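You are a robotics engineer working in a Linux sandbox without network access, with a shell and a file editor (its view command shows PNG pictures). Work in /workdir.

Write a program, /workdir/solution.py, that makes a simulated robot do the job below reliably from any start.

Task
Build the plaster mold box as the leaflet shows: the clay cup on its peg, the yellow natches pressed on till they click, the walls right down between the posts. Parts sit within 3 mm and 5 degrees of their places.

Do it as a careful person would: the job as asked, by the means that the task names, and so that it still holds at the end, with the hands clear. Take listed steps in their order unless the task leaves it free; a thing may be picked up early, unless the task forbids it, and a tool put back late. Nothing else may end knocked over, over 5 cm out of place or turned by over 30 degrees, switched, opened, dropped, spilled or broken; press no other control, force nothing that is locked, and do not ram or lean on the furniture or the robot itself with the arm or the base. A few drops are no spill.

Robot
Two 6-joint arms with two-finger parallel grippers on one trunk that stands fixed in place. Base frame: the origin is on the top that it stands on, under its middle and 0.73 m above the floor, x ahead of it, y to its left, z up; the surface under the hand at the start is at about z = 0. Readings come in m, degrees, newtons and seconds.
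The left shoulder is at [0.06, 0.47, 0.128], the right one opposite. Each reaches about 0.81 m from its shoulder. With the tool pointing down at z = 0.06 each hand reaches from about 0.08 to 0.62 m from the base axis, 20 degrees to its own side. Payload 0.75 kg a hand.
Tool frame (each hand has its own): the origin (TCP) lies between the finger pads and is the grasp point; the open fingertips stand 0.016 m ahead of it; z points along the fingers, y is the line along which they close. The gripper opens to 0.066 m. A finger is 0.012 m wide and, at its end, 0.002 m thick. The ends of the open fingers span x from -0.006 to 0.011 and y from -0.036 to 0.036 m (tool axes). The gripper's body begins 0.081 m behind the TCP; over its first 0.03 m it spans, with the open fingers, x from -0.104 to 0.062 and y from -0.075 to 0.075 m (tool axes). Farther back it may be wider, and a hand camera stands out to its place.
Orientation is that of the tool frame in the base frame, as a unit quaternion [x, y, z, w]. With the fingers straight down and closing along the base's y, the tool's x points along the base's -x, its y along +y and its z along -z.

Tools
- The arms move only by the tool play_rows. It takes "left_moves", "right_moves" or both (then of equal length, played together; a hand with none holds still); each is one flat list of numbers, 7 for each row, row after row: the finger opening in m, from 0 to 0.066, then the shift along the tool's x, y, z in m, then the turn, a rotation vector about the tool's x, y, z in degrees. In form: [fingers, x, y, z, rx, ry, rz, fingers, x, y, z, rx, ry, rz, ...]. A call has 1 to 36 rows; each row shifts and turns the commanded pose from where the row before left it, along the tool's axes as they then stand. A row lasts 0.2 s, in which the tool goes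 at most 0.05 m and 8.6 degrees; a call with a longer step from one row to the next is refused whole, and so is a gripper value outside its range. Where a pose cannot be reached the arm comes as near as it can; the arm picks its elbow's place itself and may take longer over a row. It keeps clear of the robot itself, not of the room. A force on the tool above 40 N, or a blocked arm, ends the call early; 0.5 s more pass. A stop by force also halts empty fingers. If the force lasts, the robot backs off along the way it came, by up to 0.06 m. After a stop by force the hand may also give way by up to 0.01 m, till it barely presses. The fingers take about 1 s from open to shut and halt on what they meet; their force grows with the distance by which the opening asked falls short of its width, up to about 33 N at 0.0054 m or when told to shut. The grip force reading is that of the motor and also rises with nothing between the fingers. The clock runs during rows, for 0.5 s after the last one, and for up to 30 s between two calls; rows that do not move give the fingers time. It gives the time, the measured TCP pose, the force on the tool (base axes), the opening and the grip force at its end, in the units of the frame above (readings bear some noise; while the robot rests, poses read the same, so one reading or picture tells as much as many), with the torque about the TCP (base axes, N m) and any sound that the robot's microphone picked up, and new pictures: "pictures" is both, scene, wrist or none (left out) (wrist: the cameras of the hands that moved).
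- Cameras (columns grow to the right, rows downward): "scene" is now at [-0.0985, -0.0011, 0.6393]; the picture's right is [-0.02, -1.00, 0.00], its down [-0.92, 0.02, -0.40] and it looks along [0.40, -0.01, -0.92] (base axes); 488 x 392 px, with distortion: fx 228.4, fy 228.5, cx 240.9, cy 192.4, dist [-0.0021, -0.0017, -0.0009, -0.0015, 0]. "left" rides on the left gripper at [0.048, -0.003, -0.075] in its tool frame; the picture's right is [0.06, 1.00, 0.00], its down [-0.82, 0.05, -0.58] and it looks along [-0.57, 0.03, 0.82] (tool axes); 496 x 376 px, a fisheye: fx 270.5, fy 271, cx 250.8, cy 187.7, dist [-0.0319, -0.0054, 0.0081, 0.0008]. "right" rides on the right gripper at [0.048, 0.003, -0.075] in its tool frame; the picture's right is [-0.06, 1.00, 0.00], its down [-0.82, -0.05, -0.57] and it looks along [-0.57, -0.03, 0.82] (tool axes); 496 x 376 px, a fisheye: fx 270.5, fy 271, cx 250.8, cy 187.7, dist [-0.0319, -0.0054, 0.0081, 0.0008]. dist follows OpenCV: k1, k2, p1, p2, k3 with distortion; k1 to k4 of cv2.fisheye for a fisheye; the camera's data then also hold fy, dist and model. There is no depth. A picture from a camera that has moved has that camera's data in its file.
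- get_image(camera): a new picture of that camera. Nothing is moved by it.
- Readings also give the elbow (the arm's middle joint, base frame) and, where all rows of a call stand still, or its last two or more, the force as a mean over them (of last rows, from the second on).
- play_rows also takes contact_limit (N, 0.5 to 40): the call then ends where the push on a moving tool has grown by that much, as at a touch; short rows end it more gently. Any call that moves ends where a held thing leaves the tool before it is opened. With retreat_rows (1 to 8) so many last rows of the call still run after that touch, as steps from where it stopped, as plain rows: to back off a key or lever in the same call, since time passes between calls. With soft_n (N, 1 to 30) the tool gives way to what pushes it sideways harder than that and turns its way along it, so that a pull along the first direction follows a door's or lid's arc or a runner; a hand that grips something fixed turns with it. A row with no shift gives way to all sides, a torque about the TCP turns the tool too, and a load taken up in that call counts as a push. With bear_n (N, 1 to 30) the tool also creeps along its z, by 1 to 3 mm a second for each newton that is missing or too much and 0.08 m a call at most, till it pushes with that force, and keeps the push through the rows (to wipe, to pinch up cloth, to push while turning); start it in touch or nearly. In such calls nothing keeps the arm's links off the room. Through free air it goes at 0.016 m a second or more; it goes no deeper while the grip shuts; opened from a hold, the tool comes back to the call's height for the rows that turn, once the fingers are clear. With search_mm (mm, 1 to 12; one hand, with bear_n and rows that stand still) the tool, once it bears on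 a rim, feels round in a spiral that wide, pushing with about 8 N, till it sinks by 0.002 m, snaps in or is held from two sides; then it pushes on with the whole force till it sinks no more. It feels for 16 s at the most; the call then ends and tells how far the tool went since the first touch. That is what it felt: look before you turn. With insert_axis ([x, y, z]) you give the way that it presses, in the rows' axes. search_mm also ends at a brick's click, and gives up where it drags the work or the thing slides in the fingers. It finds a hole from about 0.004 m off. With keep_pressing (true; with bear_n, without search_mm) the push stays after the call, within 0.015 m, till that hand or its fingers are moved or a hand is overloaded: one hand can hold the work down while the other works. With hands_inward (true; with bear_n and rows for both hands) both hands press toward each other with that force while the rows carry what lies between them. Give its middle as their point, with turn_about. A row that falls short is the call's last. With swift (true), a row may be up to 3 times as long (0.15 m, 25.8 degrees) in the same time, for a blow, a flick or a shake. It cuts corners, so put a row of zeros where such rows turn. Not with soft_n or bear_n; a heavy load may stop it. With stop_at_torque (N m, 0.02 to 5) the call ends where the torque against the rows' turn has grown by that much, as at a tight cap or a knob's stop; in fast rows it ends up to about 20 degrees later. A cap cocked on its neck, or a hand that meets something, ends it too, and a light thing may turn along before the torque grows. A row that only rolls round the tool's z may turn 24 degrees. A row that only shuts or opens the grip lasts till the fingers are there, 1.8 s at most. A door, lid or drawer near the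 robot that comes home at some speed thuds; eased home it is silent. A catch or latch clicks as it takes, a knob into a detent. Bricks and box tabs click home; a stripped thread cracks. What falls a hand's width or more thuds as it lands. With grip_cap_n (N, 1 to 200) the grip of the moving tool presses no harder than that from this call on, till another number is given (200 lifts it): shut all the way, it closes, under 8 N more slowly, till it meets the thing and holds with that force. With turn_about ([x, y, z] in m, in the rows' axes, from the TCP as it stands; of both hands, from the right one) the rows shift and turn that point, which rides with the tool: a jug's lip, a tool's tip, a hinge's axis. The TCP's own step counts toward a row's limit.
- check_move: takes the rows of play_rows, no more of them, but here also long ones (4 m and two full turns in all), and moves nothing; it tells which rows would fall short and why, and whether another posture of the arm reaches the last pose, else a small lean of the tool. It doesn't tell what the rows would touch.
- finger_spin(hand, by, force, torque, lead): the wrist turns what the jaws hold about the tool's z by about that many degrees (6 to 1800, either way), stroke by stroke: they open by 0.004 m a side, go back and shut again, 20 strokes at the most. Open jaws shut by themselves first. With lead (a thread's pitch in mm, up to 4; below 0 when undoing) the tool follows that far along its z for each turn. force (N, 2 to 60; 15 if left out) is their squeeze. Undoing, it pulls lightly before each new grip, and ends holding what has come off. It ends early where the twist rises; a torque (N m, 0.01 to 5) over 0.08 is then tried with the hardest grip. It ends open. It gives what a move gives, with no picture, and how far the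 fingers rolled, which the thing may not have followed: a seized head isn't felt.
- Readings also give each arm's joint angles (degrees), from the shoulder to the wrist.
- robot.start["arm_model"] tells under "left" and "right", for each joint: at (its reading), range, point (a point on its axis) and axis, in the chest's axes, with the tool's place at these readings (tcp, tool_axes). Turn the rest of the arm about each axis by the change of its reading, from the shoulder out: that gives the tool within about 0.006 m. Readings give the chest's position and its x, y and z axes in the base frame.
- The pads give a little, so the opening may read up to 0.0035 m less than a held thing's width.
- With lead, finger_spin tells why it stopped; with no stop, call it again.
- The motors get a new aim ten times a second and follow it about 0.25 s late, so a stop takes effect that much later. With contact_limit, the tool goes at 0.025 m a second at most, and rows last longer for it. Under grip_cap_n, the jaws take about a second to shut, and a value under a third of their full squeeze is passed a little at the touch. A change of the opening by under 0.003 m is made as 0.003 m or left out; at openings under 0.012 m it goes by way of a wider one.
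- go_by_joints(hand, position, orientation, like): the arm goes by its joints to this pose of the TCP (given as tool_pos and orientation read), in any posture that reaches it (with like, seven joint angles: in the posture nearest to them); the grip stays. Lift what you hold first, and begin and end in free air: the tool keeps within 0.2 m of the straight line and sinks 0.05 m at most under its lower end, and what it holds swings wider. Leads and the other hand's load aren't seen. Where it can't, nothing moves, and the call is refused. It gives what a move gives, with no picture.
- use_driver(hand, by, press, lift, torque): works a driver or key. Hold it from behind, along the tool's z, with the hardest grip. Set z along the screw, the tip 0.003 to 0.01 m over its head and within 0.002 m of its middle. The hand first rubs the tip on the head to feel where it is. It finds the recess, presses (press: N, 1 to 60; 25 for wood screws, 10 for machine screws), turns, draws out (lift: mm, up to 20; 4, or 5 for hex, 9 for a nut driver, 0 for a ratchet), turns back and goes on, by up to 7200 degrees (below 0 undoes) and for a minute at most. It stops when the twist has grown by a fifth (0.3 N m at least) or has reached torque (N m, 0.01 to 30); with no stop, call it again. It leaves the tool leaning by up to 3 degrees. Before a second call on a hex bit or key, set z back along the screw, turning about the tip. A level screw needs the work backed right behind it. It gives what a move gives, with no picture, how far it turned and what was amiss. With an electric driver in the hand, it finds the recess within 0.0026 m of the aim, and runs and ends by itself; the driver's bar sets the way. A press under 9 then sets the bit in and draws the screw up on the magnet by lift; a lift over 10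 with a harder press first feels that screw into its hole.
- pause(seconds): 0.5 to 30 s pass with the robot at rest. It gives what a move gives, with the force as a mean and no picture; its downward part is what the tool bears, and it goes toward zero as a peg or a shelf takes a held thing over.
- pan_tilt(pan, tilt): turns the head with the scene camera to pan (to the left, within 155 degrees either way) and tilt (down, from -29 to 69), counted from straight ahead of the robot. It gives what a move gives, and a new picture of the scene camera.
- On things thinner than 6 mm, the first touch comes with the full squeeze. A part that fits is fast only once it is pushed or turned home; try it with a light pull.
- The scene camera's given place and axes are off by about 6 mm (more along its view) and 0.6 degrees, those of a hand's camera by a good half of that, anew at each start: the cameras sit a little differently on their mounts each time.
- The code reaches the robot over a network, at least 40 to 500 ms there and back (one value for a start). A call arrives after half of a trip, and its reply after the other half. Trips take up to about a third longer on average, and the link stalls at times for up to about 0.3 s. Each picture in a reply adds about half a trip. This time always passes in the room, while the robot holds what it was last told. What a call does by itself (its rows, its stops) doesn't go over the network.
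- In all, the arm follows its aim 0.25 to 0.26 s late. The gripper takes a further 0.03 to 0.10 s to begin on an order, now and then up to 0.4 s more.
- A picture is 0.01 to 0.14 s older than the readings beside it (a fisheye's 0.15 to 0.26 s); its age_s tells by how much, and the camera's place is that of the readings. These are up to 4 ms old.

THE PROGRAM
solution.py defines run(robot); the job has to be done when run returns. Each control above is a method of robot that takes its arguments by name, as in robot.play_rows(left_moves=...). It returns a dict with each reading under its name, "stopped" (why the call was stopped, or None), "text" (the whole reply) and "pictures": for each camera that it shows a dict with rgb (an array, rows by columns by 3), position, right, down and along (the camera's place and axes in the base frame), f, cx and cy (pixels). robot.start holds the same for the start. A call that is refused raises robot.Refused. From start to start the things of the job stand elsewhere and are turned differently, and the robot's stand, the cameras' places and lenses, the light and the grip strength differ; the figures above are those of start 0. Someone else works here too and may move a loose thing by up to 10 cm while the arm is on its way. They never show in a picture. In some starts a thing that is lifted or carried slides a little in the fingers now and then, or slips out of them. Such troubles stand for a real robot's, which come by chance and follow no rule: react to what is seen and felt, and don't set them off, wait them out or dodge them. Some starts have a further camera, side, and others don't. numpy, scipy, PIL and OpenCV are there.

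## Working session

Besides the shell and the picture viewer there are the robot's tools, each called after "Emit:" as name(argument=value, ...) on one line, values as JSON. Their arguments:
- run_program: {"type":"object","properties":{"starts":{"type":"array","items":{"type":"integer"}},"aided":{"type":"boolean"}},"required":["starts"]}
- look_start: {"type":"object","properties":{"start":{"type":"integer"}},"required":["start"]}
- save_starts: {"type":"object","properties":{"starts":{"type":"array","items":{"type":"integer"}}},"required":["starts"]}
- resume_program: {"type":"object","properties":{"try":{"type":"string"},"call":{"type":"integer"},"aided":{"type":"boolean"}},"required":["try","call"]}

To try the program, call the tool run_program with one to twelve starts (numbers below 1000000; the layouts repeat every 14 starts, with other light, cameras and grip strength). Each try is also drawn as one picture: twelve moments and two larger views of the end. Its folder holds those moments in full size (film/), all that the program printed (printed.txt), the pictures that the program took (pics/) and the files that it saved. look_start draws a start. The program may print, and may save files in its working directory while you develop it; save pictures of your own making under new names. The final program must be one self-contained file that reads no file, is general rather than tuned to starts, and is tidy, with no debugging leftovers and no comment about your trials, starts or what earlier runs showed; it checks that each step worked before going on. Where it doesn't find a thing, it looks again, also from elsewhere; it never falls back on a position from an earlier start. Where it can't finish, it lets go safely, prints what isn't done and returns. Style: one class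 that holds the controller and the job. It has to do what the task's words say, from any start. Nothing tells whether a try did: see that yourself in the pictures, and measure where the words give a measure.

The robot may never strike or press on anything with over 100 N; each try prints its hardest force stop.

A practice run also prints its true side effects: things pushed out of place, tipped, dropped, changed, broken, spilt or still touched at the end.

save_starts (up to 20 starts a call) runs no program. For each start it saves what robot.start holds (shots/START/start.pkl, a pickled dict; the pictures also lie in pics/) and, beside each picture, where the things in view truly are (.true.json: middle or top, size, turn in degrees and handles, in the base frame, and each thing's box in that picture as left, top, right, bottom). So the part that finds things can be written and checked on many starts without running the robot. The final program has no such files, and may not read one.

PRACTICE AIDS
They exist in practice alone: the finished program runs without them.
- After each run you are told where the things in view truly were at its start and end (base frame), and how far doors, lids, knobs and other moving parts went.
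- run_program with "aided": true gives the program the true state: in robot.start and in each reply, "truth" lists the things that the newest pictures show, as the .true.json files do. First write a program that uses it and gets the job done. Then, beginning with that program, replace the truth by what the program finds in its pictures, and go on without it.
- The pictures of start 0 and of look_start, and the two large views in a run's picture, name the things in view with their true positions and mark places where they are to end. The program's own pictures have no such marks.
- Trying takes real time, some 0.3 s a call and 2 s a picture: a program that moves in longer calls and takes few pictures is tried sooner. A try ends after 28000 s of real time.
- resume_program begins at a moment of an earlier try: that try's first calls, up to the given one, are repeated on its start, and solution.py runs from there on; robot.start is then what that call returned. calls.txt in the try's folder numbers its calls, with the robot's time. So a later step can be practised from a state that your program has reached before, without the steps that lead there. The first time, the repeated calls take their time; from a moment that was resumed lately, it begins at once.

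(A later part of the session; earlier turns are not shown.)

```bash
cd /workdir && wc -l src/*.py && cat mk.sh && cat src/a_head.py src/b_kin.py
```

```text
  221 src/a_head.py
  229 src/b_kin.py
  236 src/c_see.py
  179 src/d_parts.py
   41 src/dev.py
  198 src/e_plan.py
  391 src/f_job.py
    4 src/z_run.py
 1499 total
#!/bin/bash
# mk.sh [dev script [state_N.pkl]]: builds solution.py (and lib.py for offline use)
cat src/[a-c]_*.py $(ls src/[d-y]_*.py 2>/dev/null) > lib.py
if [ -n "$1" ]; then
  cat lib.py src/dev.py "$1" > solution.py
  python3 - "$2" >> solution.py <<'P'
import sys,base64,zlib,re
f=sys.argv[1]
print('BASE =',int(re.findall(r'state_(\d+)',f)[0]) if f else 0)
print('STATE =',repr(base64.b64encode(zlib.compress(open(f,'rb').read())).decode()) if f else None)
P
else cat lib.py src/z_*.py > solution.py; fi
python3 -m py_compile solution.py
"""Builds the plaster mold box: clay cup, three natches, four corner posts, four walls."""
from itertools import product
from types import SimpleNamespace

import cv2
import numpy as np
from scipy.optimize import least_squares
from scipy.spatial.transform import Rotation

# Sizes of the kit, in metres.
BOARD_HALF, BOARD_TOP = 0.100, 0.028
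SOCKET_AT, SOCKET_HALF, SOCKET_DEPTH = 0.070, 0.0124, 0.018
POST_HALF, POST_LENGTH, SLOT_HALF, CORE_HALF = 0.012, 0.098, 0.0037, 0.006
PEG_HEIGHT, STUD_HEIGHT = 0.012, 0.004
WALL_HALF, WALL_THICK, WALL_HEIGHT, RACK_FLOOR, RACK_TOP = 0.0635, 0.006, 0.076, 0.012, 0.024

# The robot.
JOINTS = [0, 1, 3, 4, 5, 6]
STIFFNESS = np.array([43.0, 265.0, 227.0, 10.4, 37.0, 10.4])
OPEN = 0.066
PAD = np.array([0.004, 0.0, 0.012])
CARRY = 0.125
UP = np.array([0.0, 0.0, 1.0])
AROUND = np.array([(np.cos(a), np.sin(a)) for a in np.linspace(0, 2 * np.pi, 60, endpoint=False)])
# Straight silhouette edges of a finger: (x, distance outward from the pad, z) at both ends.
FINGER_EDGES = np.array([[[8.76, 3.14, 13.26], [14.75, 15.66, -15.9]],
                         [[-3.62, 0.62, 9.29], [-17.16, 4.49, -29.76]]]) * 1e-3
# Spread of an arm's unknowns: base pose, joint offsets, camera mount, sag under gravity.
CALIBRATION_SPREAD = np.r_[[0.001] * 3, 0.004, 0.004, 0.02, 0.015, 0.015, 0.06, 0.03, 0.06,
                           [0.005] * 3, [0.005] * 3, 0.001, 0.002, 0.015, 0.015]


class Trouble(Exception):
    """A step did not work out."""


def pose(rotation=np.eye(3), position=(0, 0, 0)):
    out = np.eye(4)
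    out[:3, :3], out[:3, 3] = rotation, position
    return out


def shift(x=0.0, y=0.0, z=0.0):
    return pose(position=(x, y, z))


def turn(vector):
    """Rotation matrices of rotation vectors."""
    vector = np.asarray(vector, float)
    angle = np.linalg.norm(vector, axis=-1)[..., None, None] + 1e-12
    cross = np.cross(np.eye(3), vector[..., None, :]) / angle
    return np.eye(3) + np.sin(angle) * cross + (1 - np.cos(angle)) * cross @ cross


def standing(x, y, z=0.0, yaw=0.0):
    return pose(turn(UP * yaw), (x, y, z))


def pointing(position, yaw, pitch=0.0):
    """A tool pose: fingers down, camera facing `yaw`, fingers swung forward by `pitch`."""
    return pose(turn(UP * yaw) @ turn([0, np.pi - pitch, 0]), position)


def exp(x):
    return pose(turn(x[3:6]), x[:3])


def log(T):
    return np.concatenate([T[..., :3, 3], Rotation.from_matrix(T[..., :3, :3]).as_rotvec()], -1)


def inv(T):
    return np.linalg.inv(T)


def apply(T, points):
    return np.asarray(points) @ T[:3, :3].T + T[:3, 3]


def unit(v):
    return v / (np.linalg.norm(v, axis=-1, keepdims=True) + 1e-12)


def yaw_of(T):
    return np.arctan2(T[1, 0], T[0, 0])


def lying(place):
    return abs(place[2, 2]) < 0.7


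def wrap(angle, period=2 * np.pi):
    return (angle + period / 2) % period - period / 2


def sample(image, pixels, outside=0.0):
    grid = pixels.reshape(-1, pixels.shape[-2], 2).astype(np.float32)
    values = cv2.remap(image, grid[..., 0], grid[..., 1], cv2.INTER_LINEAR, borderValue=outside)
    return values.reshape(pixels.shape[:-1] + image.shape[2:])


def strokes(segments, spacing, margin, least=2):
    """Points along line segments, with the direction of the segment at each."""
    points, tangents = [], []
    for a, b in np.asarray(segments, float):
        length = np.linalg.norm(b - a)
        along = np.linspace(margin, length - margin, max(least, round(length / spacing)))
        points.append(a + along[:, None] * (b - a) / length)
        tangents.append(np.tile((b - a) / length, (len(along), 1)))
    return np.vstack(points), np.vstack(tangents)


def ring(corners, z):
    """The sides of a level polygon as segments."""
    points = np.c_[corners, np.full(len(corners), z)]
    return np.stack([points, np.roll(points, -1, 0)], 1)


def rectangle(half_x, half_y, x=0.0, y=0.0):
    return np.array([(1, 1), (-1, 1), (-1, -1), (1, -1)]) * (half_x, half_y) + (x, y)


def block(place, half, rounding=0.0):
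    return SimpleNamespace(place=place, half=np.array(half), rounding=rounding)


def cloud(low, high, spacing):
    """A grid of points that fills a box given in mm."""
    axes = [np.linspace(a, b, int(np.ceil((b - a) / spacing)) + 1) for a, b in zip(low, high)]
    return np.stack(np.meshgrid(*axes), -1).reshape(-1, 3) * 1e-3


def drum(radius, low, high, x=0.0, y=0.0):
    return block(shift(x, y, (low + high) / 2), (radius, radius, (high - low) / 2), radius)


def lathed(profile, colour, **more):
    """A round kind of part: its (radius, height) profile in mm and the colour mix that it stands out in."""
    angles = np.linspace(0, 2 * np.pi, 48, endpoint=False)
    points = np.vstack([np.c_[r * np.cos(angles), r * np.sin(angles), 0 * angles + z] for r, z in profile]) * 1e-3
    radius, height = points[:, 0].max(), points[:, 2].max()
    return SimpleNamespace(points=points, colour=np.float32(colour), height=height, symmetry=0, floor=0.0,
                           signal="tint", key=np.ones(len(AROUND), bool),
                           body=[drum(radius, 0, 0.68 * height), drum(0.85 * radius, 0, height)],
                           half=(radius, radius), pitches=(0, -12, 12, -24, 24), **more)


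def outlined(points, tangents, solids, **more):
    """A model of straight edges, which its solids may hide."""
    return SimpleNamespace(points=points, tangents=tangents, solids=solids, signal="layers", height=points[:, 2].max(), **more)


def extruded(outline, height, bars, spacing, least, **more):
    """A kind of part with straight edges, made of upright bars (half x, half y, x, y)."""
    low, high = ring(outline, 0), ring(outline, height)
    outer = np.abs(outline).max(1) > CORE_HALF
    points, tangents = map(np.vstack, zip(strokes(np.r_[low, high], spacing, 0.0015, least),
                                          strokes(np.stack([low[outer, 0], high[outer, 0]], 1), 0.008, 0.004)))
    solids = [block(shift(x, y, height / 2), (a, b, height / 2)) for a, b, x, y in bars]
    return outlined(points, tangents, solids, outline=outline, half=outline.max(0),
                    body=[block(shift(z=height / 2), (*outline.max(0), height / 2))], **more)


def cut_edge(half, thick, height):
    """The four narrow faces of a plate. A point is on their outline when its face is turned to the eye and the next is not."""
    corners = np.array([(half, 0, height), (-half, 0, height), (-half, 0, 0), (half, 0, 0)])
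    normals, across, rows = np.array([(0, 0, 1), (-1, 0, 0), (0, 0, -1), (1, 0, 0)]), np.array([0, thick, 0]), []
    for k in range(4):
        a, b = corners[k - 1], corners[k]
        face = [a + across, b + across, b - across, a - across]
        for side, beyond in enumerate([np.zeros(3), normals[k], np.zeros(3), normals[k - 2]]):
            points, tangents = strokes([(face[side], face[(side + 1) % 4])], 0.009, 0.0012, 8)
            rows += [np.r_[point, tangents[0], normals[k - 1], beyond] for point in points]
    points, tangents, facing, beyond = np.hsplit(np.array(rows), 4)
    return SimpleNamespace(points=points, tangents=tangents, facing=facing, beyond=beyond, signal="tan",
                           key=(tangents[:, 0] == 0), height=height)


# The hand in its tool frame: slide, camera, bracket and wrist; and one finger, counted outward from its pad.
HAND = np.vstack([cloud((-18, -75, -92), (18, 75, -70), 12), cloud((20, -12, -88), (62, 12, -70), 12),
                  cloud((-110, -25, -132), (-36, 25, -90), 15), cloud((-35, -35, -215), (35, 35, -92), 24)])
FINGER = np.vstack([cloud((-2 - 23 * k, 0, z), (10 + 18 * k, 2 + 26 * k, z), 12)
                    for z in range(17, -70, -7) for k in [min((17 - z) / 56, 1)]])
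KNUCKLE = cloud((-20, 12, -70), (22, 82, -38), 10)
# The robot's own mast and arm bases.
FIXTURES = [drum(0.047, 0, 0.05), drum(0.036, 0, 0.1), block(shift(-0.02, 0, 0.3), (0.034, 0.014, 0.3)),
            *[drum(radius, 0, top, 0.06, y) for y in (0.47, -0.47) for radius, top in ((0.105, 0.02), (0.07, 0.15))]]

# The parts, with their origins in the middle of the foot. `grips` are the heights at which the pads may take one,
# and `pitches` are the leans of the hand in degrees.
SLOTTED_SIDE = np.array([(POST_HALF, -SLOT_HALF), (CORE_HALF, -SLOT_HALF), (CORE_HALF, SLOT_HALF),
                         (POST_HALF, SLOT_HALF), (POST_HALF, POST_HALF)])
BAR_HALF, BAR_AT = (POST_HALF - SLOT_HALF) / 2, (POST_HALF + SLOT_HALF) / 2
CUP = lathed([(26.7, 0), (27, 10), (26.2, 20), (25.1, 28), (24.1, 35), (22.6, 40), (17.2, 50), (14.3, 53.5)], (1, -1, 0),
             name="cup", opening=OPEN, grips=(0.022,))
NATCH = lathed([(10.8, 0)] + [(11.2 * np.cos(a), 10.5 + 9.5 * np.sin(a)) for a in np.linspace(0, np.pi / 2, 8)],
               (0.5, 0.5, -1), name="natch", opening=0.036, grips=(0.009,))
POST = extruded(np.vstack([SLOTTED_SIDE @ turn(UP * k * np.pi / 2)[:2, :2].T for k in range(4)]), POST_LENGTH,
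                [(CORE_HALF, CORE_HALF, 0, 0)] + [(BAR_HALF, BAR_HALF, x, y) for x, y in rectangle(BAR_AT, BAR_AT)],
                0.003, 2, name="post", symmetry=4, floor=0.0, opening=0.038, grips=(0.05, 0.063, 0.076),
                pitches=(10, 20, 0, -10))
WALL = extruded(rectangle(WALL_HALF, WALL_THICK / 2), WALL_HEIGHT, [(WALL_HALF, WALL_THICK / 2, 0, 0)],
                0.005, 5, name="wall", symmetry=2, floor=RACK_FLOOR, opening=0.02, grips=(0.036,),
                pitches=(0, 10))
POST_FACE = np.array([(x * POST_LENGTH / 2, y) for y, xs in [(POST_HALF, (1, -1)), (SLOT_HALF, (-1, 1)), (-SLOT_HALF, (1, -1)),
                                                            (-POST_HALF, (-1, 1))] for x in xs])
STEEP_PITCHES = (52, -38, 36, -32, 62, 75, -50, 90)
WALL_EDGE = cut_edge(WALL_HALF, WALL_THICK / 2 - 0.00025, WALL_HEIGHT)
POST_TOPS = outlined(*strokes(np.vstack([ring(POST.outline + at, POST_LENGTH - SOCKET_DEPTH)
                                         for at in rectangle(SOCKET_AT, SOCKET_AT)]), 0.003, 0.0015), [])


class MoldBoxJob:
    """Controller and job. All positions are in the base frame, as the hand cameras see them."""

    def __init__(self, robot):
        self.robot = robot
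        self.left, self.right = self.make_arm("left", 1), self.make_arm("right", -1)
        self.board, self.leaflet = None, []
        self.loose, self.goals, self.retrying = [], [], False

    # ---------------------------------------------------------------- kinematics

    def make_arm(self, name, side):
        start = self.robot.start
        model, chest = start["arm_model"][name], np.array(start["chest position"])
        tool_axes = Rotation.from_matrix(np.array(model["tool_axes"]).T).as_matrix()
        arm = SimpleNamespace(
            name=name, side=side, q0=np.radians(model["at"])[JOINTS],
            points=np.array(model["point"])[JOINTS] + chest, axes=unit(np.array(model["axis"])[JOINTS]),
            limits=np.radians(model["range"])[JOINTS], tool0=pose(tool_axes, model["tcp"] + chest),
            calibration=np.zeros(len(CALIBRATION_SPREAD)), views=[], bias=np.zeros(6), opening=OPEN,
            pushing=None, lead=np.zeros(6), held=None, hold=None, heard="", surveyed=False, gain=None)
        self.read(arm, start)
        picture = start["pictures"][name]
        axes = Rotation.from_matrix(np.c_[picture["right"], picture["down"], picture["along"]]).as_matrix()
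        arm.mount = inv(arm.tool0) @ pose(axes, picture["position"])
        arm.aim, arm.anchored = arm.q + self.sag(arm, arm.q), False
        return arm

    @staticmethod
    def chain(arm, q):
        """Tool pose as the motors would read it, and each joint's axis and place."""
        turns = turn(arm.axes * (q - arm.q0)[..., None])
        link = np.broadcast_to(np.eye(4), turns.shape[:-2] + (4, 4)).copy()
        link[..., :3, :3] = turns
        link[..., :3, 3] = arm.points - (turns @ arm.points[..., None])[..., 0]
        for j in range(1, 6):
            link[..., j, :, :] = link[..., j - 1, :, :] @ link[..., j, :, :]
        axes = (link[..., :3, :3] @ arm.axes[..., None])[..., 0]
        points = (link[..., :3, :3] @ arm.points[..., None])[..., 0] + link[..., :3, 3]
        return link[..., 5, :, :] @ arm.tool0, axes, points

    def jacobian(self, arm, q):
        tool, axes, points = self.chain(arm, q)
        return np.c_[np.cross(axes, tool[:3, 3] - points), axes].T

    def gravity(self, arm, q):
        """Rough torque of the arm's own weight about each joint."""
        tool, axes, points = self.chain(arm, q)
        weights = [(1, 8.0, (points[..., 1, :] + points[..., 2, :]) / 2),
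                   (3, 8.0, 0.25 * points[..., 2, :] + 0.75 * points[..., 4, :]),
                   (4, 9.0, tool[..., :3, 3] - 0.11 * tool[..., :3, 2])]
        torque = np.zeros(q.shape)
        for last, weight, centre in weights:
            about = (axes * np.cross(centre[..., None, :] - points, -weight * UP)).sum(-1)
            torque[..., :last + 1] += about[..., :last + 1]
        return torque

    def tool(self, arm, q=None, calibration=None):
        """Where the tool truly is at the motor readings q."""
        q = arm.q if q is None else q
        c = arm.calibration if calibration is None else calibration
        bent = q + np.r_[0, c[6:11]] + np.r_[0, c[17:21], 0] * self.gravity(arm, q)
        base = shift(*arm.points[0])
        return base @ exp(c[:6]) @ inv(base) @ self.chain(arm, bent)[0]

    @staticmethod
    def lens(arm, calibration=None):
        """The camera's pose in the tool frame."""
        return arm.mount @ exp((arm.calibration if calibration is None else calibration)[11:17])

    def solve(self, arm, target, q=None):
        """Motor readings that put the tool at the target, or None where it is out of easy reach."""
        if q is None:
            wrist = apply(target, (0, 0, -0.2)) - arm.points[1]
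            home = self.chain(arm, arm.q0)[2][4] - arm.points[1]
            swing = wrap(np.arctan2(wrist[1], wrist[0]) - np.arctan2(home[1], home[0]))
            q = np.array([arm.q0[0] + swing * arm.axes[0, 2], 0.0, 1.6, 0.0, 1.5, 0.0])
            roll = log(inv(self.chain(arm, q)[0]) @ target)[5]
            q[5] = roll * np.sign(arm.axes[5] @ arm.tool0[:3, 2])
        for _ in range(40):
            now = self.tool(arm, q)
            error = np.r_[target[:3, 3] - now[:3, 3], log(target @ inv(now))[3:]]
            if np.abs(error).max() < 1e-5:
                within = (q > arm.limits[:, 0] + 0.05) & (q < arm.limits[:, 1] - 0.05)
                return q if within.all() and q[2] > 0.45 and q[4] > 0.35 else None
            jacobian = self.jacobian(arm, q)
            step = np.linalg.solve(jacobian.T @ jacobian + 1e-5 * np.eye(6), jacobian.T @ error)
            q = q + step * min(1.0, 0.4 / np.abs(step).max())
        return None

    # ---------------------------------------------------------------- motion

    def read(self, arm, reply):
        """Takes the arm's state from a reply; the tool pose refines the coarse joint readings."""
        q = np.radians(reply[arm.name + "_joint angles"])[JOINTS]
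        seen = pose(Rotation.from_quat(reply[arm.name + "_orientation"]).as_matrix(), reply[arm.name + "_tool_pos"])
        tool = self.chain(arm, q)[0]
        error = np.r_[seen[:3, 3] - tool[:3, 3], log(seen @ inv(tool))[3:]]
        weight = np.repeat([10.0, 1.7], 3)
        system = np.r_[self.jacobian(arm, q) * weight[:, None], np.eye(6)]
        arm.q = q + np.linalg.lstsq(system, np.r_[error * weight, np.zeros(6)], rcond=None)[0]
        arm.width, arm.reply = reply[arm.name + "_width"], reply
        arm.heard += "".join(line for line in reply["text"].splitlines() if line.startswith("heard"))

    def sag(self, arm, q):
        """How far each joint's aim must lie from where it is to rest."""
        return np.radians([0, -0.135, -0.11, 0, 0, 0]) * self.gravity(arm, q) + arm.bias

    def friction(self, arm, q):
        """How far each joint trails its aim while it moves."""
        return np.radians([0.15, 0.2, 0.42, 0.2, 0.2, 0.15]
                          + np.array([0, 0.07, 0, 0, 0, 0]) * np.abs(self.gravity(arm, q)))

    def rows(self, arm, aims):
        """The rows that take the arm's aim through these joint positions."""
        tools = self.chain(arm, np.array([arm.aim, *aims]))[0]
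        steps = log(inv(tools[:-1]) @ tools[1:])
        rows = np.c_[np.full(len(steps), arm.opening), steps[:, :3], np.degrees(steps[:, 3:])]
        return {arm.name + "_moves": rows.ravel().tolist()}

    def play(self, arm, aims, **options):
        """Plays one row for each joint aim, split up where a step is too long."""
        steps, last = [], arm.aim
        for aim in aims:
            step = log(inv(self.chain(arm, last)[0]) @ self.chain(arm, aim)[0])
            count = int(max(np.linalg.norm(step[:3]) / 0.04, np.linalg.norm(step[3:]) / 0.13)) + 1
            steps += [last + (aim - last) * (k + 1) / count for k in range(count)]
            last = aim
        pictures = options.pop("pictures", "none")
        for first in range(0, len(steps), 36):
            reply = self.robot.play_rows(**self.rows(arm, steps[first:first + 36]), **options,
                                         pictures=pictures if first + 36 >= len(steps) else "none")
            self.read(arm, reply)
            arm.aim = steps[first:first + 36][-1]
            if reply["stopped"] or "out of reach" in reply["text"]:
                arm.aim, arm.anchored = arm.q + self.sag(arm, arm.q), False
                return False
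        return True

    def anchor(self, arm):
        """Gives the arm an absolute aim at the place where it stands, in free air."""
        arm.bias = np.zeros(6)
        aim = arm.q + self.sag(arm, arm.q)
        tool = self.chain(arm, aim)[0]
        try:
            self.read(arm, self.robot.go_by_joints(
                hand=arm.name, position=tool[:3, 3].tolist(),
                orientation=Rotation.from_matrix(tool[:3, :3]).as_quat().tolist(),
                like=np.degrees(np.insert(aim, 2, 0.0)).tolist()))
        except self.robot.Refused:
            return
        arm.aim, arm.anchored = aim, True

    def follow(self, arm, path, learn=True, **options):
        """Goes through joint positions, leading each joint by its friction, and comes to rest."""
        path, arm.pushing, arm.lead = np.array([arm.q] + list(path)), None, np.zeros(6)
        steps = np.diff(path, axis=0)
        lead = np.tanh(steps / (np.radians(0.06) / len(steps)))
        aims = path[1:] + self.sag(arm, path[1:]) + lead * self.friction(arm, path[1:])
        rest = path[-1] + self.sag(arm, path[-1])
        if not self.play(arm, [*aims, aims[-1], aims[-1]] + [rest] * (3 if "pictures" in options else 1), **options):
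            return False
        if learn:
            arm.bias += 0.3 * np.clip(path[-1] - arm.q, -0.02, 0.02)
        return True

    def line(self, arm, target, step=0.012, start=None):
        """Joint positions along the straight line to the target."""
        q = arm.q if start is None else start
        begin = self.tool(arm, q)
        way = np.r_[target[:3, 3] - begin[:3, 3], log(target @ inv(begin))[3:]]
        count = int(max(np.linalg.norm(way[:3]) / step, np.linalg.norm(way[3:]) / 0.08)) + 1
        path = []
        for k in np.arange(1, count + 1) / count:
            q = self.solve(arm, pose(turn(k * way[3:]) @ begin[:3, :3], begin[:3, 3] + k * way[:3]), q)
            if q is None:
                raise Trouble(f"the {arm.name} arm cannot reach its goal")
            path.append(q)
        return path

    def move(self, arm, target, step=0.012, **options):
        if not self.follow(arm, self.line(arm, target, step), **options):
            raise Trouble(f"the {arm.name} arm was stopped on its way")

    def swing(self, arm, target):
        """Joint positions to the target by way of the free lane between the mast and the leaflet."""
        goal = self.solve(arm, target)
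        if goal is None:
            raise Trouble(f"the {arm.name} arm cannot reach its goal")
        ends = self.tool(arm)[:3, 3], target[:3, 3]
        route = np.array([ends[0], *ends, ends[1]])
        if np.linalg.norm(ends[1] - ends[0]) > 0.1:
            route[1:3, 0], route[1:3, 2] = np.clip(route[1:3, 0], 0.13, 0.26), route[:, 2].max()
        way = np.r_[0, np.cumsum(np.linalg.norm(np.diff(route, axis=0), axis=1) + 1e-6)]
        count = int(max(np.abs(goal - arm.q).max() / 0.09, way[-1] / 0.025)) + 3
        path = []
        for k in (1 - np.cos(np.pi * np.arange(1, count + 1) / count)) / 4 + np.arange(1, count + 1) / count / 2:
            q = arm.q + k * (goal - arm.q)
            position = [np.interp(k * way[-1], way, route[:, axis]) for axis in range(3)]
            path.append(self.solve(arm, pose(self.tool(arm, q)[:3, :3], position), q))
        return [q for q in path if q is not None]

    def travel(self, arm, target, **options):
        if not self.follow(arm, self.swing(arm, target), **options):
            raise Trouble(f"the {arm.name} arm was stopped on its way")

    def settle(self, arm, target, tolerance, point=(0, 0, 0), tries=5):
        """Corrects the arm till a point of the tool is where the target has it."""
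        for _ in range(tries):
            miss = apply(target, point) - apply(self.tool(arm), point)
            if np.linalg.norm(miss * (1, 1, 0.5)) < tolerance:
                return True
            self.move(arm, target)
        return False

    def push(self, arm, stages, point, **options):
        """Goes through (tool pose, force, rows) stages, bearing with each force at a point of the tool."""
        aims, (q, force) = [], arm.pushing or (arm.q, np.zeros(3))
        for target, next_force, count in stages:
            goal = self.solve(arm, target, q)
            if goal is None:
                raise Trouble(f"the {arm.name} arm cannot reach its goal")
            moving = np.tanh((goal - q) / np.radians(0.06))
            arm.lead = np.where(np.abs(goal - q) > 1e-4, moving, arm.lead)
            for k in np.arange(1, count + 1) / count:
                now = q + k * (goal - q)
                place = apply(self.tool(arm, now), point)
                lever = [apply(self.tool(arm, now + 1e-4 * joint), point) - place for joint in np.eye(6)]
                torque = np.array(lever) / 1e-4 @ (force + k * (next_force - force))
                aims.append(now + self.sag(arm, now) + arm.lead * self.friction(arm, now) + torque / STIFFNESS)
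            q, force = goal, np.asarray(next_force, float)
        arm.pushing = q, force
        return self.play(arm, aims + aims[-1:], **options)

    def fingers(self, arm, opening, **options):
        arm.opening = opening
        self.play(arm, [arm.aim] * 3, **options)
```

```bash
cd /workdir && cat src/c_see.py src/d_parts.py
```

```text
    # ---------------------------------------------------------------- pictures

    def view(self, arm):
        """The hand camera's picture at the arm's present place."""
        if arm.name not in arm.reply["pictures"]:
            self.play(arm, [arm.aim], pictures="wrist")
        return self.develop(arm, arm.reply["pictures"][arm.name])

    @staticmethod
    def balance(image):
        """Gains that make the table, the most common of the nearly neutral colours, a standard grey."""
        colours = image[::2, ::2].reshape(-1, 3)
        colours = colours[(colours.min(1) > 60) & (colours.max(1) < 245)]
        hues, grey = np.log(colours / colours[:, 1:2]), np.zeros(3)
        for radius in (0.3, 0.15, 0.08):
            near = np.linalg.norm(hues - grey, axis=1) < radius
            grey = np.median(hues[near], 0)
        return 160 / np.median(colours[near], 0)

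    def develop(self, arm, picture):
        image = picture["rgb"].astype(np.float32)
        if arm.gain is None:
            arm.gain = self.balance(image)
        image = np.minimum(image * arm.gain, 255)
        view = SimpleNamespace(
            arm=arm, image=image, q=arm.q, width=arm.width, camera=self.tool(arm) @ self.lens(arm),
            focal=np.array([picture["f"], picture["fy"]]), centre=np.array([picture["cx"], picture["cy"]]),
            distortion=np.array(picture["dist"]), blue=image[..., 2] - image[..., 0])
        view.tint = -200 * view.blue / (image[..., 0] + image[..., 2] + 20)
        view.layers, view.tan = np.dstack([image, view.tint]), np.maximum(np.minimum(view.tint, 150 - view.tint), 0)
        soft = cv2.GaussianBlur(image, (0, 0), 1)
        dark = ((soft.max(2) < 78) & (soft[..., 2] - soft[..., 0] < 14)).astype(np.uint8)
        dark = cv2.morphologyEx(dark, cv2.MORPH_OPEN, np.ones((5, 5), np.uint8))
        labels = cv2.connectedComponents(dark)[1]
        at_border = np.unique(np.r_[labels[:, 0], labels[:, -1], labels[-1]])
        own = np.isin(labels, at_border[at_border > 0]).astype(np.uint8)
        for side in (1, -1):
            knuckle = self.project(view, (KNUCKLE + (0, arm.width / 2, 0)) * (1, side, 1), self.lens(arm))
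            cv2.fillConvexPoly(own, cv2.convexHull(knuckle.astype(np.int32)), 1)
        view.free = 1 - cv2.dilate(own, np.ones((5, 5), np.uint8)).astype(np.float32)
        return view

    @staticmethod
    def project(view, points, camera=None):
        seen = apply(inv(view.camera if camera is None else camera), points)
        radius = np.hypot(seen[..., 0], seen[..., 1]) + 1e-12
        angle = np.minimum(np.arctan2(radius, seen[..., 2]), 1.6)
        bent = angle * np.polyval(np.r_[view.distortion[::-1], 1], angle ** 2)
        return seen[..., :2] * (bent / radius)[..., None] * view.focal + view.centre

    @staticmethod
    def ground(view, pixels, z):
        """Where the rays through the pixels meet the level z."""
        flat = (np.asarray(pixels, float) - view.centre) / view.focal
        angle = bent = np.linalg.norm(flat, axis=-1, keepdims=True) + 1e-12
        for _ in range(6):
            angle = bent / np.polyval(np.r_[view.distortion[::-1], 1], angle ** 2)
        rays = np.concatenate([flat * np.sin(angle) / bent, np.cos(angle)], -1) @ view.camera[:3, :3].T
        return view.camera[:3, 3] + rays * (z - view.camera[2, 3]) / np.minimum(rays[..., 2:], -1e-3)

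    def normals(self, view, points, tangents, camera=None):
        """Pixels of edge points, and their normals: outward for an outline that runs anticlockwise."""
        pixels = self.project(view, points, camera)
        along = unit(self.project(view, points + 1e-4 * tangents, camera) - pixels)
        return pixels, np.c_[-along[:, 1], along[:, 0]]

    @staticmethod
    def edges(signal, pixels, normals, reach, either=False):
        """The nearest strong fall of the signal along each normal: its place, height and inner value."""
        steps = np.arange(-reach - 1.5, reach + 1.51, 0.5)
        profile = sample(signal, pixels[:, None] + steps[:, None] * normals[:, None])
        fall, steps = profile[:, :-4] - profile[:, 4:], steps[2:-2]
        if fall.ndim == 3:
            fall = np.linalg.norm(fall, axis=2)
        elif either:
            fall = np.abs(fall)
        peak = np.zeros(fall.shape, bool)
        peak[:, 1:-1] = (fall[:, 1:-1] >= fall[:, :-2]) & (fall[:, 1:-1] > fall[:, 2:])
        rows = np.arange(len(pixels))
        best = np.clip((peak * fall * np.exp(-0.5 * (steps / reach) ** 2)).argmax(1), 1, len(steps) - 2)
        before, height, after = fall[rows, best - 1], fall[rows, best], fall[rows, best + 1]
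        offset = steps[best] + np.clip(0.25 * (before - after) / (before - 2 * height + after - 1e-6), -0.5, 0.5)
        return pixels + offset[:, None] * normals, height * peak[rows, best], profile[rows, best]

    @staticmethod
    def in_sight(view, pixels, normals):
        return sample(view.free, np.stack([pixels - 2 * normals, pixels + 2 * normals], 1)).min(1) > 0.99

    # ---------------------------------------------------------------- board and calibration

    def spot_board(self, view):
        """Rough pose of the board from the blue square with its four dark sockets."""
        cell = 0.002
        blue = np.where(view.blue > 0.3 * view.image[..., 2] + 5, 1, -1).astype(np.float32) * view.free
        blue[view.image[..., 2] < 85] = -view.free[view.image[..., 2] < 85]
        x, y = np.abs(np.meshgrid(*[np.arange(-65, 66) * cell] * 2))
        template = np.where(np.maximum(x, y) < BOARD_HALF, 1, -1).astype(np.float32)
        template[(abs(x - SOCKET_AT) < SOCKET_HALF) & (abs(y - SOCKET_AT) < SOCKET_HALF)] = -6
        x, y = np.meshgrid(*[np.arange(-140, 141) * cell] * 2)
        best, found = 2500, None
        for yaw in np.radians(np.arange(-44, 46, 3)):
            frame = standing(0.18, 0, BOARD_TOP, yaw)
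            plan = sample(blue, self.project(view, apply(frame, np.stack([x, y, 0 * x], -1))))
            score = cv2.matchTemplate(plan, template, cv2.TM_CCORR)
            row, column = np.unravel_index(score.argmax(), score.shape)
            if score.max() > best:
                best, found = score.max(), frame @ shift((column - 75) * cell, (row - 75) * cell)
        return found

    def fit_board(self, view, board, reaches, spread, pivot, screens=()):
        """The board's pose from its rim and sockets, moved within the spread about the pivot frame.

        Also returns how sure that is, how many edge points fit and how many should be in sight."""
        sockets = [ring(rectangle(SOCKET_HALF, SOCKET_HALF, x, y)[::-1], 0) for x, y in rectangle(SOCKET_AT, SOCKET_AT)]
        points, tangents = map(np.vstack, zip(strokes(ring(rectangle(BOARD_HALF, BOARD_HALF), 0), 0.005, 0.003),
                                              strokes(np.vstack(sockets), 0.003, 0.0025)))
        shown = ~self.hidden(apply(board, points), view.camera[:3, 3], screens)
        points, tangents, x = points[shown], tangents[shown], np.zeros(6)

        def camera(x):
            return inv(board) @ pivot @ exp(x) @ inv(pivot) @ view.camera
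        for reach in reaches:
            pixels, normals = self.normals(view, points, tangents, camera(x))
            found, height, inner = self.edges(view.blue, pixels, normals, reach)
            good = (height > 20) & (inner > 45) & self.in_sight(view, found, normals)

            def misfit(x):
                return ((self.project(view, points[good], camera(x)) - found[good]) * normals[good]).sum(1)
            x, information, share = self.robust_fit(misfit, x, np.asarray(spread), max(reach / 6, 0.35))
        return SimpleNamespace(place=view.camera @ inv(camera(x)), information=information, fitting=share * good.sum(),
                               sight=self.in_sight(view, pixels, normals).sum())

    @staticmethod
    def robust_fit(misfit, x, spread, scale):
        """Least squares on pixel errors with outliers; x is drawn toward zero within its spread.

        Returns x, what the pixels tell about it (inverse covariance) and the share that fits."""
        for _ in range(4):
            error = misfit(x)
            slope = np.stack([misfit(x + 1e-5 * axis) - error for axis in np.eye(len(x))], 1) / 1e-5
            weighted = slope.T / (1 + (error / scale) ** 2) / (2 * scale) ** 2
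            information = weighted @ slope
            x = x - np.linalg.solve(information + np.diag(spread ** -2.0), weighted @ error + x / spread ** 2)
        error = misfit(x)
        return x, information, np.mean(np.abs(error) < 2 * scale) if len(error) else 0.0

    def fit_fingers(self, arm, views):
        """The camera's mount from the outlines of the fingers, and how sure that is."""
        x = np.zeros(6)
        for reach in (25, 15, 8, 4, 2):
            marks = []
            for view in views:
                right = (FINGER_EDGES + (0, view.width / 2, 0))
                right[1] = right[1, ::-1].copy()
                points, tangents = strokes(np.r_[right[:, ::-1], right * (1, -1, 1)], 0.003, 0.0)
                pixels, normals = self.normals(view, points, tangents, arm.mount @ exp(x))
                found, height, inner = self.edges(-np.minimum(view.image.max(2), 110 if reach > 4 else 255),
                                                  pixels, normals, reach)
                good = (height > 25) & (inner > -85) & (found[:, 0] > 20) & (found[:, 0] < view.image.shape[1] - 20)
                marks.append((view, points[good], found[good], normals[good]))

            def misfit(x):
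                return np.concatenate([((self.project(view, points, arm.mount @ exp(x)) - found) * normals).sum(1)
                                       for view, points, found, normals in marks])
            x, information, share = self.robust_fit(misfit, x, CALIBRATION_SPREAD[11:17], max(reach / 5, 0.4))
        return x, information * (share > 0.5)

    @staticmethod
    def whitening(information, floor):
        """Weights for an error with that inverse covariance, trusted no better than the floor."""
        covariance = np.linalg.inv(information + np.eye(6)) + np.diag(np.repeat(floor, 3) ** 2)
        return np.linalg.inv(np.linalg.cholesky(covariance))

    def calibrate(self, arms):
        """Fits the arms' errors and the board's place to all views of the board and the fingers."""
        count = len(CALIBRATION_SPREAD)
        data = [(np.array([view.q for view in arm.views]), inv(np.array([view.over_board for view in arm.views])),
                 np.array([self.whitening(view.information, (2e-4, 6e-4)) for view in arm.views])) for arm in arms]

        def misfit(x):
            errors, board = [], standing(x[0], x[1], BOARD_TOP, x[2])
            for arm, (q, seen, weights), c in zip(arms, data, x[3:].reshape(-1, count)):
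                off = log(seen @ inv(board) @ self.tool(arm, q, c) @ self.lens(arm, c))
                off = (weights @ off[..., None])[..., 0]
                errors += [(off / (1 + (off ** 2).sum(1, keepdims=True) / 30) ** 0.25).ravel(), c / CALIBRATION_SPREAD,
                           self.whitening(arm.fingers[1], (3e-4, 1e-3)) @ (c[11:17] - arm.fingers[0])]
            return np.concatenate(errors)
        start = np.concatenate([[*self.board[:2, 3], yaw_of(self.board)], *[arm.calibration for arm in arms]])
        result = least_squares(misfit, start, x_scale=0.01, max_nfev=25)
        if result.cost > 150:
            raise Trouble("the views of the board do not agree")
        self.board = standing(*result.x[:2], BOARD_TOP, result.x[2])
        for arm, c in zip(arms, result.x[3:].reshape(-1, count)):
            arm.calibration = c
            for view in arm.views:
                view.camera = self.tool(arm, view.q) @ self.lens(arm)

    def look(self, arm, stops):
        """Views from (x, y, z, yaw, pitch) stops, given for the left arm and mirrored for the right."""
        views = []
        for x, y, z, yaw, pitch in stops:
            target = pointing((x, arm.side * y, z), np.radians(arm.side * yaw), np.radians(pitch))
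            if self.solve(arm, target) is None:
                continue
            if self.follow(arm, self.swing(arm, target), pictures="wrist"):
                views.append(self.view(arm))
            else:
                self.anchor(arm)
        return views

    def study_board(self, arm, higher):
        """Looks at the board from several sides to learn the arm's true kinematics."""
        stops = [(0.0, 0.12, 0.21, -90, -12), (0.02, 0.06, 0.19, -50, -8), (0.0, 0.02, 0.14, -90, 0),
                 (0.01, -0.04, 0.15, -80, 14), (0.03, 0.03, 0.18, -150, -12), (-0.02, 0.02, 0.17, -5, -12),
                 (-0.03, 0.09, 0.14, -85, -22), (-0.02, 0.2, 0.19, -90, 8)]
        centre, views, arm.views = (0.175, 0.0), [], []
        for x, y, z, yaw, pitch in stops:
            for view in self.look(arm, [(centre[0] + x, arm.side * centre[1] + y, z + higher, yaw, pitch)]):
                views.append(view)
                board = self.spot_board(view)
                if board is None:
                    continue
                seen = self.fit_board(view, board, (12, 8, 5, 3, 2, 2), np.repeat([0.02, 0.1], 3), view.camera)
                view.over_board, view.information = inv(seen.place) @ view.camera, seen.information
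                if seen.fitting > 70:
                    arm.views.append(view)
                    centre, self.board = board[:2, 3], board
        if len(arm.views) < 4:
            raise Trouble(f"the {arm.name} hand does not find the board")
        self.fingers(arm, 0.025, pictures="wrist")
        arm.fingers = self.fit_fingers(arm, views + [self.view(arm)])
        self.fingers(arm, OPEN)

    def park(self, arm):
        self.travel(arm, pointing((0.22, arm.side * 0.36, 0.24), np.radians(-40 * arm.side)))


    # ---------------------------------------------------------------- parts in pictures

    @staticmethod
    def hidden(points, eye, blocks):
        """Which points lie behind one of the blocks as seen from the eye."""
        behind = np.zeros(len(points), bool)
        for solid in blocks:
            start, end, half = apply(inv(solid.place), points), apply(inv(solid.place), eye), solid.half - 2e-4
            times = (np.array([-half, half])[:, None] - start) / (end - start + 1e-12)
            behind |= np.maximum(times.min(0).max(1), 0) < np.minimum(times.max(0).min(1), 1)
        return behind

    @staticmethod
    def key(kind, place):
        """Which points of a model tell most; of straight edges, those on the face that is up."""
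        if kind.signal != "layers":
            return kind.key
        axis = np.abs(place[2, :3]).argmax()
        heights = kind.points[:, axis] * place[2, axis]
        return heights > heights.max() - 1e-6

    def contour(self, view, kind, place, screens=()):
        """The points of a part whose edges should show in the view: with pixels, normals and whether they are key."""
        eye, key = apply(inv(place), view.camera[:3, 3]), self.key(kind, place)
        if kind.signal == "tint":
            pixels = self.project(view, apply(place, kind.points))
            outermost = (pixels @ AROUND.T).argmax(0)
            points, pixels, normals = kind.points[outermost], pixels[outermost], AROUND
        else:
            if kind.signal == "tan":
                rays = eye - kind.points
                shown = ((rays * kind.facing).sum(1) > 0) & ((rays * kind.beyond).sum(1) <= 0)
            else:
                shown = ~self.hidden(kind.points, eye, kind.solids)
            points, key = kind.points[shown], key[shown]
            pixels, normals = self.normals(view, points, kind.tangents[shown], inv(place) @ view.camera)
        shown = self.in_sight(view, pixels, normals) & ~self.hidden(apply(place, points), view.camera[:3, 3], screens)
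        return points[shown], pixels[shown], normals[shown], key[shown]

    def fit_part(self, views, kind, guess, spread, reaches=(6, 4, 2.5, 2), pivot=None, screens=()):
        """Fits a part's edges in the views, moving it within the spread about the pivot frame.

        The result tells its place, the share of its key outline that is in sight and the share of that which fits
        (quality), and the mean of that share and the one of its other edges (match)."""
        pivot = guess if pivot is None else pivot
        x, rest, rounded = np.zeros(6), inv(pivot) @ guess, kind.signal == "tint"
        nearest = min(np.linalg.norm(view.camera[:3, 3] - apply(guess, UP * kind.height / 2)) for view in views)
        tolerance = max(1.1, 0.17 / nearest) if rounded else 1.1
        for reach in reaches:
            marks, keys = [], []
            for view in views:
                points, pixels, normals, key = self.contour(view, kind, pivot @ exp(x) @ rest, screens)
                if len(points) > 5:
                    found, height, _ = self.edges(getattr(view, kind.signal), pixels, normals, reach)
                    marks.append((view, points, found + 0.5 * rounded * normals, normals, height > 10))
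                    keys.append(key)
            if not marks:
                return SimpleNamespace(kind=kind, place=guess, quality=0.0, match=0.0, sight=0.0)

            def misfit(x):
                place = pivot @ exp(x) @ rest
                return np.concatenate([np.where(strong, ((self.project(view, apply(place, points)) - found) * normals).sum(1), 9)
                                       for view, points, found, normals, strong in marks])
            x = self.robust_fit(misfit, x, np.asarray(spread), max(reach / 4, tolerance / 2.2))[0]
        fits, key = np.abs(misfit(x)) < tolerance, np.concatenate(keys)
        return SimpleNamespace(kind=kind, place=pivot @ exp(x) @ rest, sight=key.sum() / self.key(kind, guess).sum(),
                               quality=min(fits[key].sum() / max(key.sum(), 1), fits.mean() + 0.15),
                               match=np.mean([fits[group].mean() for group in (key, ~key) if group.any()]))

    @staticmethod
    def grain(image):
        """The direction of the edges in an image, as the cosine and sine of the doubled angle."""
        down, right = (cv2.Sobel(image, cv2.CV_32F, *order, scale=1 / 8).reshape(image.shape) for order in ((0, 1), (1, 0)))
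        parts = [(right ** 2 - down ** 2).sum(2), 2 * (right * down).sum(2), (right ** 2 + down ** 2).sum(2)]
        parts = [cv2.GaussianBlur(part, (0, 0), 0.7) for part in parts]
        return cv2.GaussianBlur(np.dstack(parts[:2]) / (parts[2][..., None] + 30), (0, 0), 0.7)

    def spot_outline(self, views, z, outline, angles, cell=0.001):
        """Poses at height z, best first, at which a flat outline lies along edges of the pictures.

        Of several views only what is tan in all of them counts, which leaves what truly lies at that height."""
        middle = np.mean([self.ground(view, (view.centre[0], 130), z) for view in views], 0)
        x, y = np.meshgrid(*[centre + np.arange(-0.22, 0.22, cell) for centre in middle[:2]])
        pixels = [self.project(view, np.stack([x, y, 0 * x + z], -1)) for view in views]
        free = [sample(view.free, at) > 0.99 for view, at in zip(views, pixels)]
        if len(views) == 1:
            plan = sample(views[0].image, pixels[0])
        else:
            tints = [np.where(shown, sample(view.tint, at), np.nan) for view, at, shown in zip(views, pixels, free)]
            plan = np.maximum(np.nan_to_num(np.fmin.reduce(tints)), 0)[..., None] / 2
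        grain = self.grain(plan) * np.any(free, 0)[..., None]
        points, tangents = strokes(ring(outline, 0), cell, cell)
        size = int(np.linalg.norm(outline, axis=1).max() / cell) + 2
        scores = []
        for angle in angles:
            at = np.round(points @ turn(UP * angle).T / cell).astype(int) + size
            doubled = 2 * (np.arctan2(tangents[:, 1], tangents[:, 0]) + angle)
            template = np.zeros((2 * size + 1, 2 * size + 1, 2), np.float32)
            np.add.at(template, (at[:, 1], at[:, 0]), -np.c_[np.cos(doubled), np.sin(doubled)] / len(at))
            scores.append(cv2.matchTemplate(grain, template, cv2.TM_CCORR))
        best, which = np.max(scores, 0), np.argmax(scores, 0)
        rows, columns = np.nonzero((best == cv2.dilate(best, np.ones((9, 9), np.uint8))) & (best > 0.25))
        order = np.argsort(-best[rows, columns])[:14]
        return [standing(x[r + size, c + size], y[r + size, c + size], z, angles[which[r, c]])
                for r, c in zip(rows[order], columns[order])]

    def spot_round(self, view, kind):
        """Rough places of round parts from their colour and size."""
        soft = cv2.GaussianBlur(view.image, (0, 0), 1)
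        mask = (soft @ kind.colour > np.maximum(30, (0.3 if kind is CUP else 0.45) * soft[..., 0])).astype(np.uint8)
        _, _, stats, centres = cv2.connectedComponentsWithStats(mask)
        middles = self.ground(view, centres[1:], kind.height / 2)
        sizes = view.focal[0] * kind.half[0] / np.linalg.norm(middles - view.camera[:3, 3], axis=1)
        return [shift(*middle[:2]) for middle, share in zip(middles, stats[1:, 4] / (np.pi * sizes ** 2)) if 0.4 < share < 2]

    def spot(self, views, kind):
        """Rough poses at which an upright part of that kind may stand."""
        if kind.signal == "tint":
            return [place for view in views for place in self.spot_round(view, kind)]
        top = kind.floor + kind.height
        if kind is WALL:
            found = self.spot_outline(views, top, kind.outline, np.radians(np.arange(0, 180, 1.5)), 0.0015)
        else:
            found = [place for view in views
                     for place in self.spot_outline([view], top, kind.outline, np.radians(np.arange(0, 90, 6)))[:8]]
        return [place @ shift(z=-kind.height) for place in found]

    def spot_fallen(self, views, kind):
        """Rough poses at which a part may lie on the table or on the board."""
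        if kind is not POST:
            return []
        found = [place for view in views for floor in (0, BOARD_TOP)
                 for place in self.spot_outline([view], floor + 2 * POST_HALF, POST_FACE, np.radians(np.arange(0, 180, 3)), 0.0015)[:3]
                 if self.over_board(place) == (floor > 0)]
        return [self.laid(kind, place @ shift(z=-2 * POST_HALF)) for place in found]

    @staticmethod
    def laid(kind, spot):
        """The pose of a part that lies along the x axis of a spot."""
        return spot @ pose(turn([0, np.pi / 2, 0]), (-kind.height / 2, 0, kind.half[0]))

    def confirm(self, views, kind, guess, screens=()):
        """Fits a part near the guess, at the same height and lean unless it lies and several views show it."""
        if kind is WALL:
            screens = [*screens, block(guess, (0.3, 0.3, RACK_TOP - RACK_FLOOR + 0.002))]
        free = lying(guess) and len(views) > 1
        spread = np.maximum([0.005, 0.005, 0.005 * free, 0.1 * free, 0.1 * free, 0.1 * (kind.symmetry or lying(guess))], 1e-5)
        return self.fit_part(views, kind, guess, np.minimum(spread, 0.1), (10, 6, 4, 2.5, 2)[not free:],
                             shift(*apply(guess, UP * kind.height / 2)), screens)

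    def detect(self, views, kind, guesses, known=()):
        """The parts of that kind that the views bear out near the guesses, apart from the known ones."""
        parts, found = [self.confirm(views, kind, guess, self.bodies(known)) for guess in guesses], []
        for part in sorted(parts, key=lambda part: -part.quality):
            if part.quality > 0.7 and part.sight > 0.7 and all(self.gap(part, other) > -0.004 for other in known) \
                    and all(self.gap(part, other) > (-0.004 if lying(part.place) else 0.002) for other in found):
                found.append(part)
        return found

    @staticmethod
    def bodies(parts):
        return [block(part.place @ solid.place, solid.half, solid.rounding) for part in parts for solid in part.kind.body]

    def gap(self, part, other):
        """Roughly the free distance between the middle of one part and the body of another."""
        return self.distance(apply(part.place, [(0, 0, 0.01)]), self.bodies([other]))[0] - part.kind.half[1]

    @staticmethod
    def distance(points, blocks):
        """Each point's signed distance from the nearest of the blocks."""
        nearest = np.full(len(points), np.inf)
        for solid in blocks:
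            beyond = np.abs(apply(inv(solid.place), points)) - solid.half
            corner = beyond[:, :2] + solid.rounding
            aside = np.linalg.norm(np.maximum(corner, 0), axis=1) + np.minimum(corner.max(1), 0) - solid.rounding
            both = np.c_[aside, beyond[:, 2]]
            nearest = np.minimum(nearest, np.linalg.norm(np.maximum(both, 0), axis=1) + np.minimum(both.max(1), 0))
        return nearest
```

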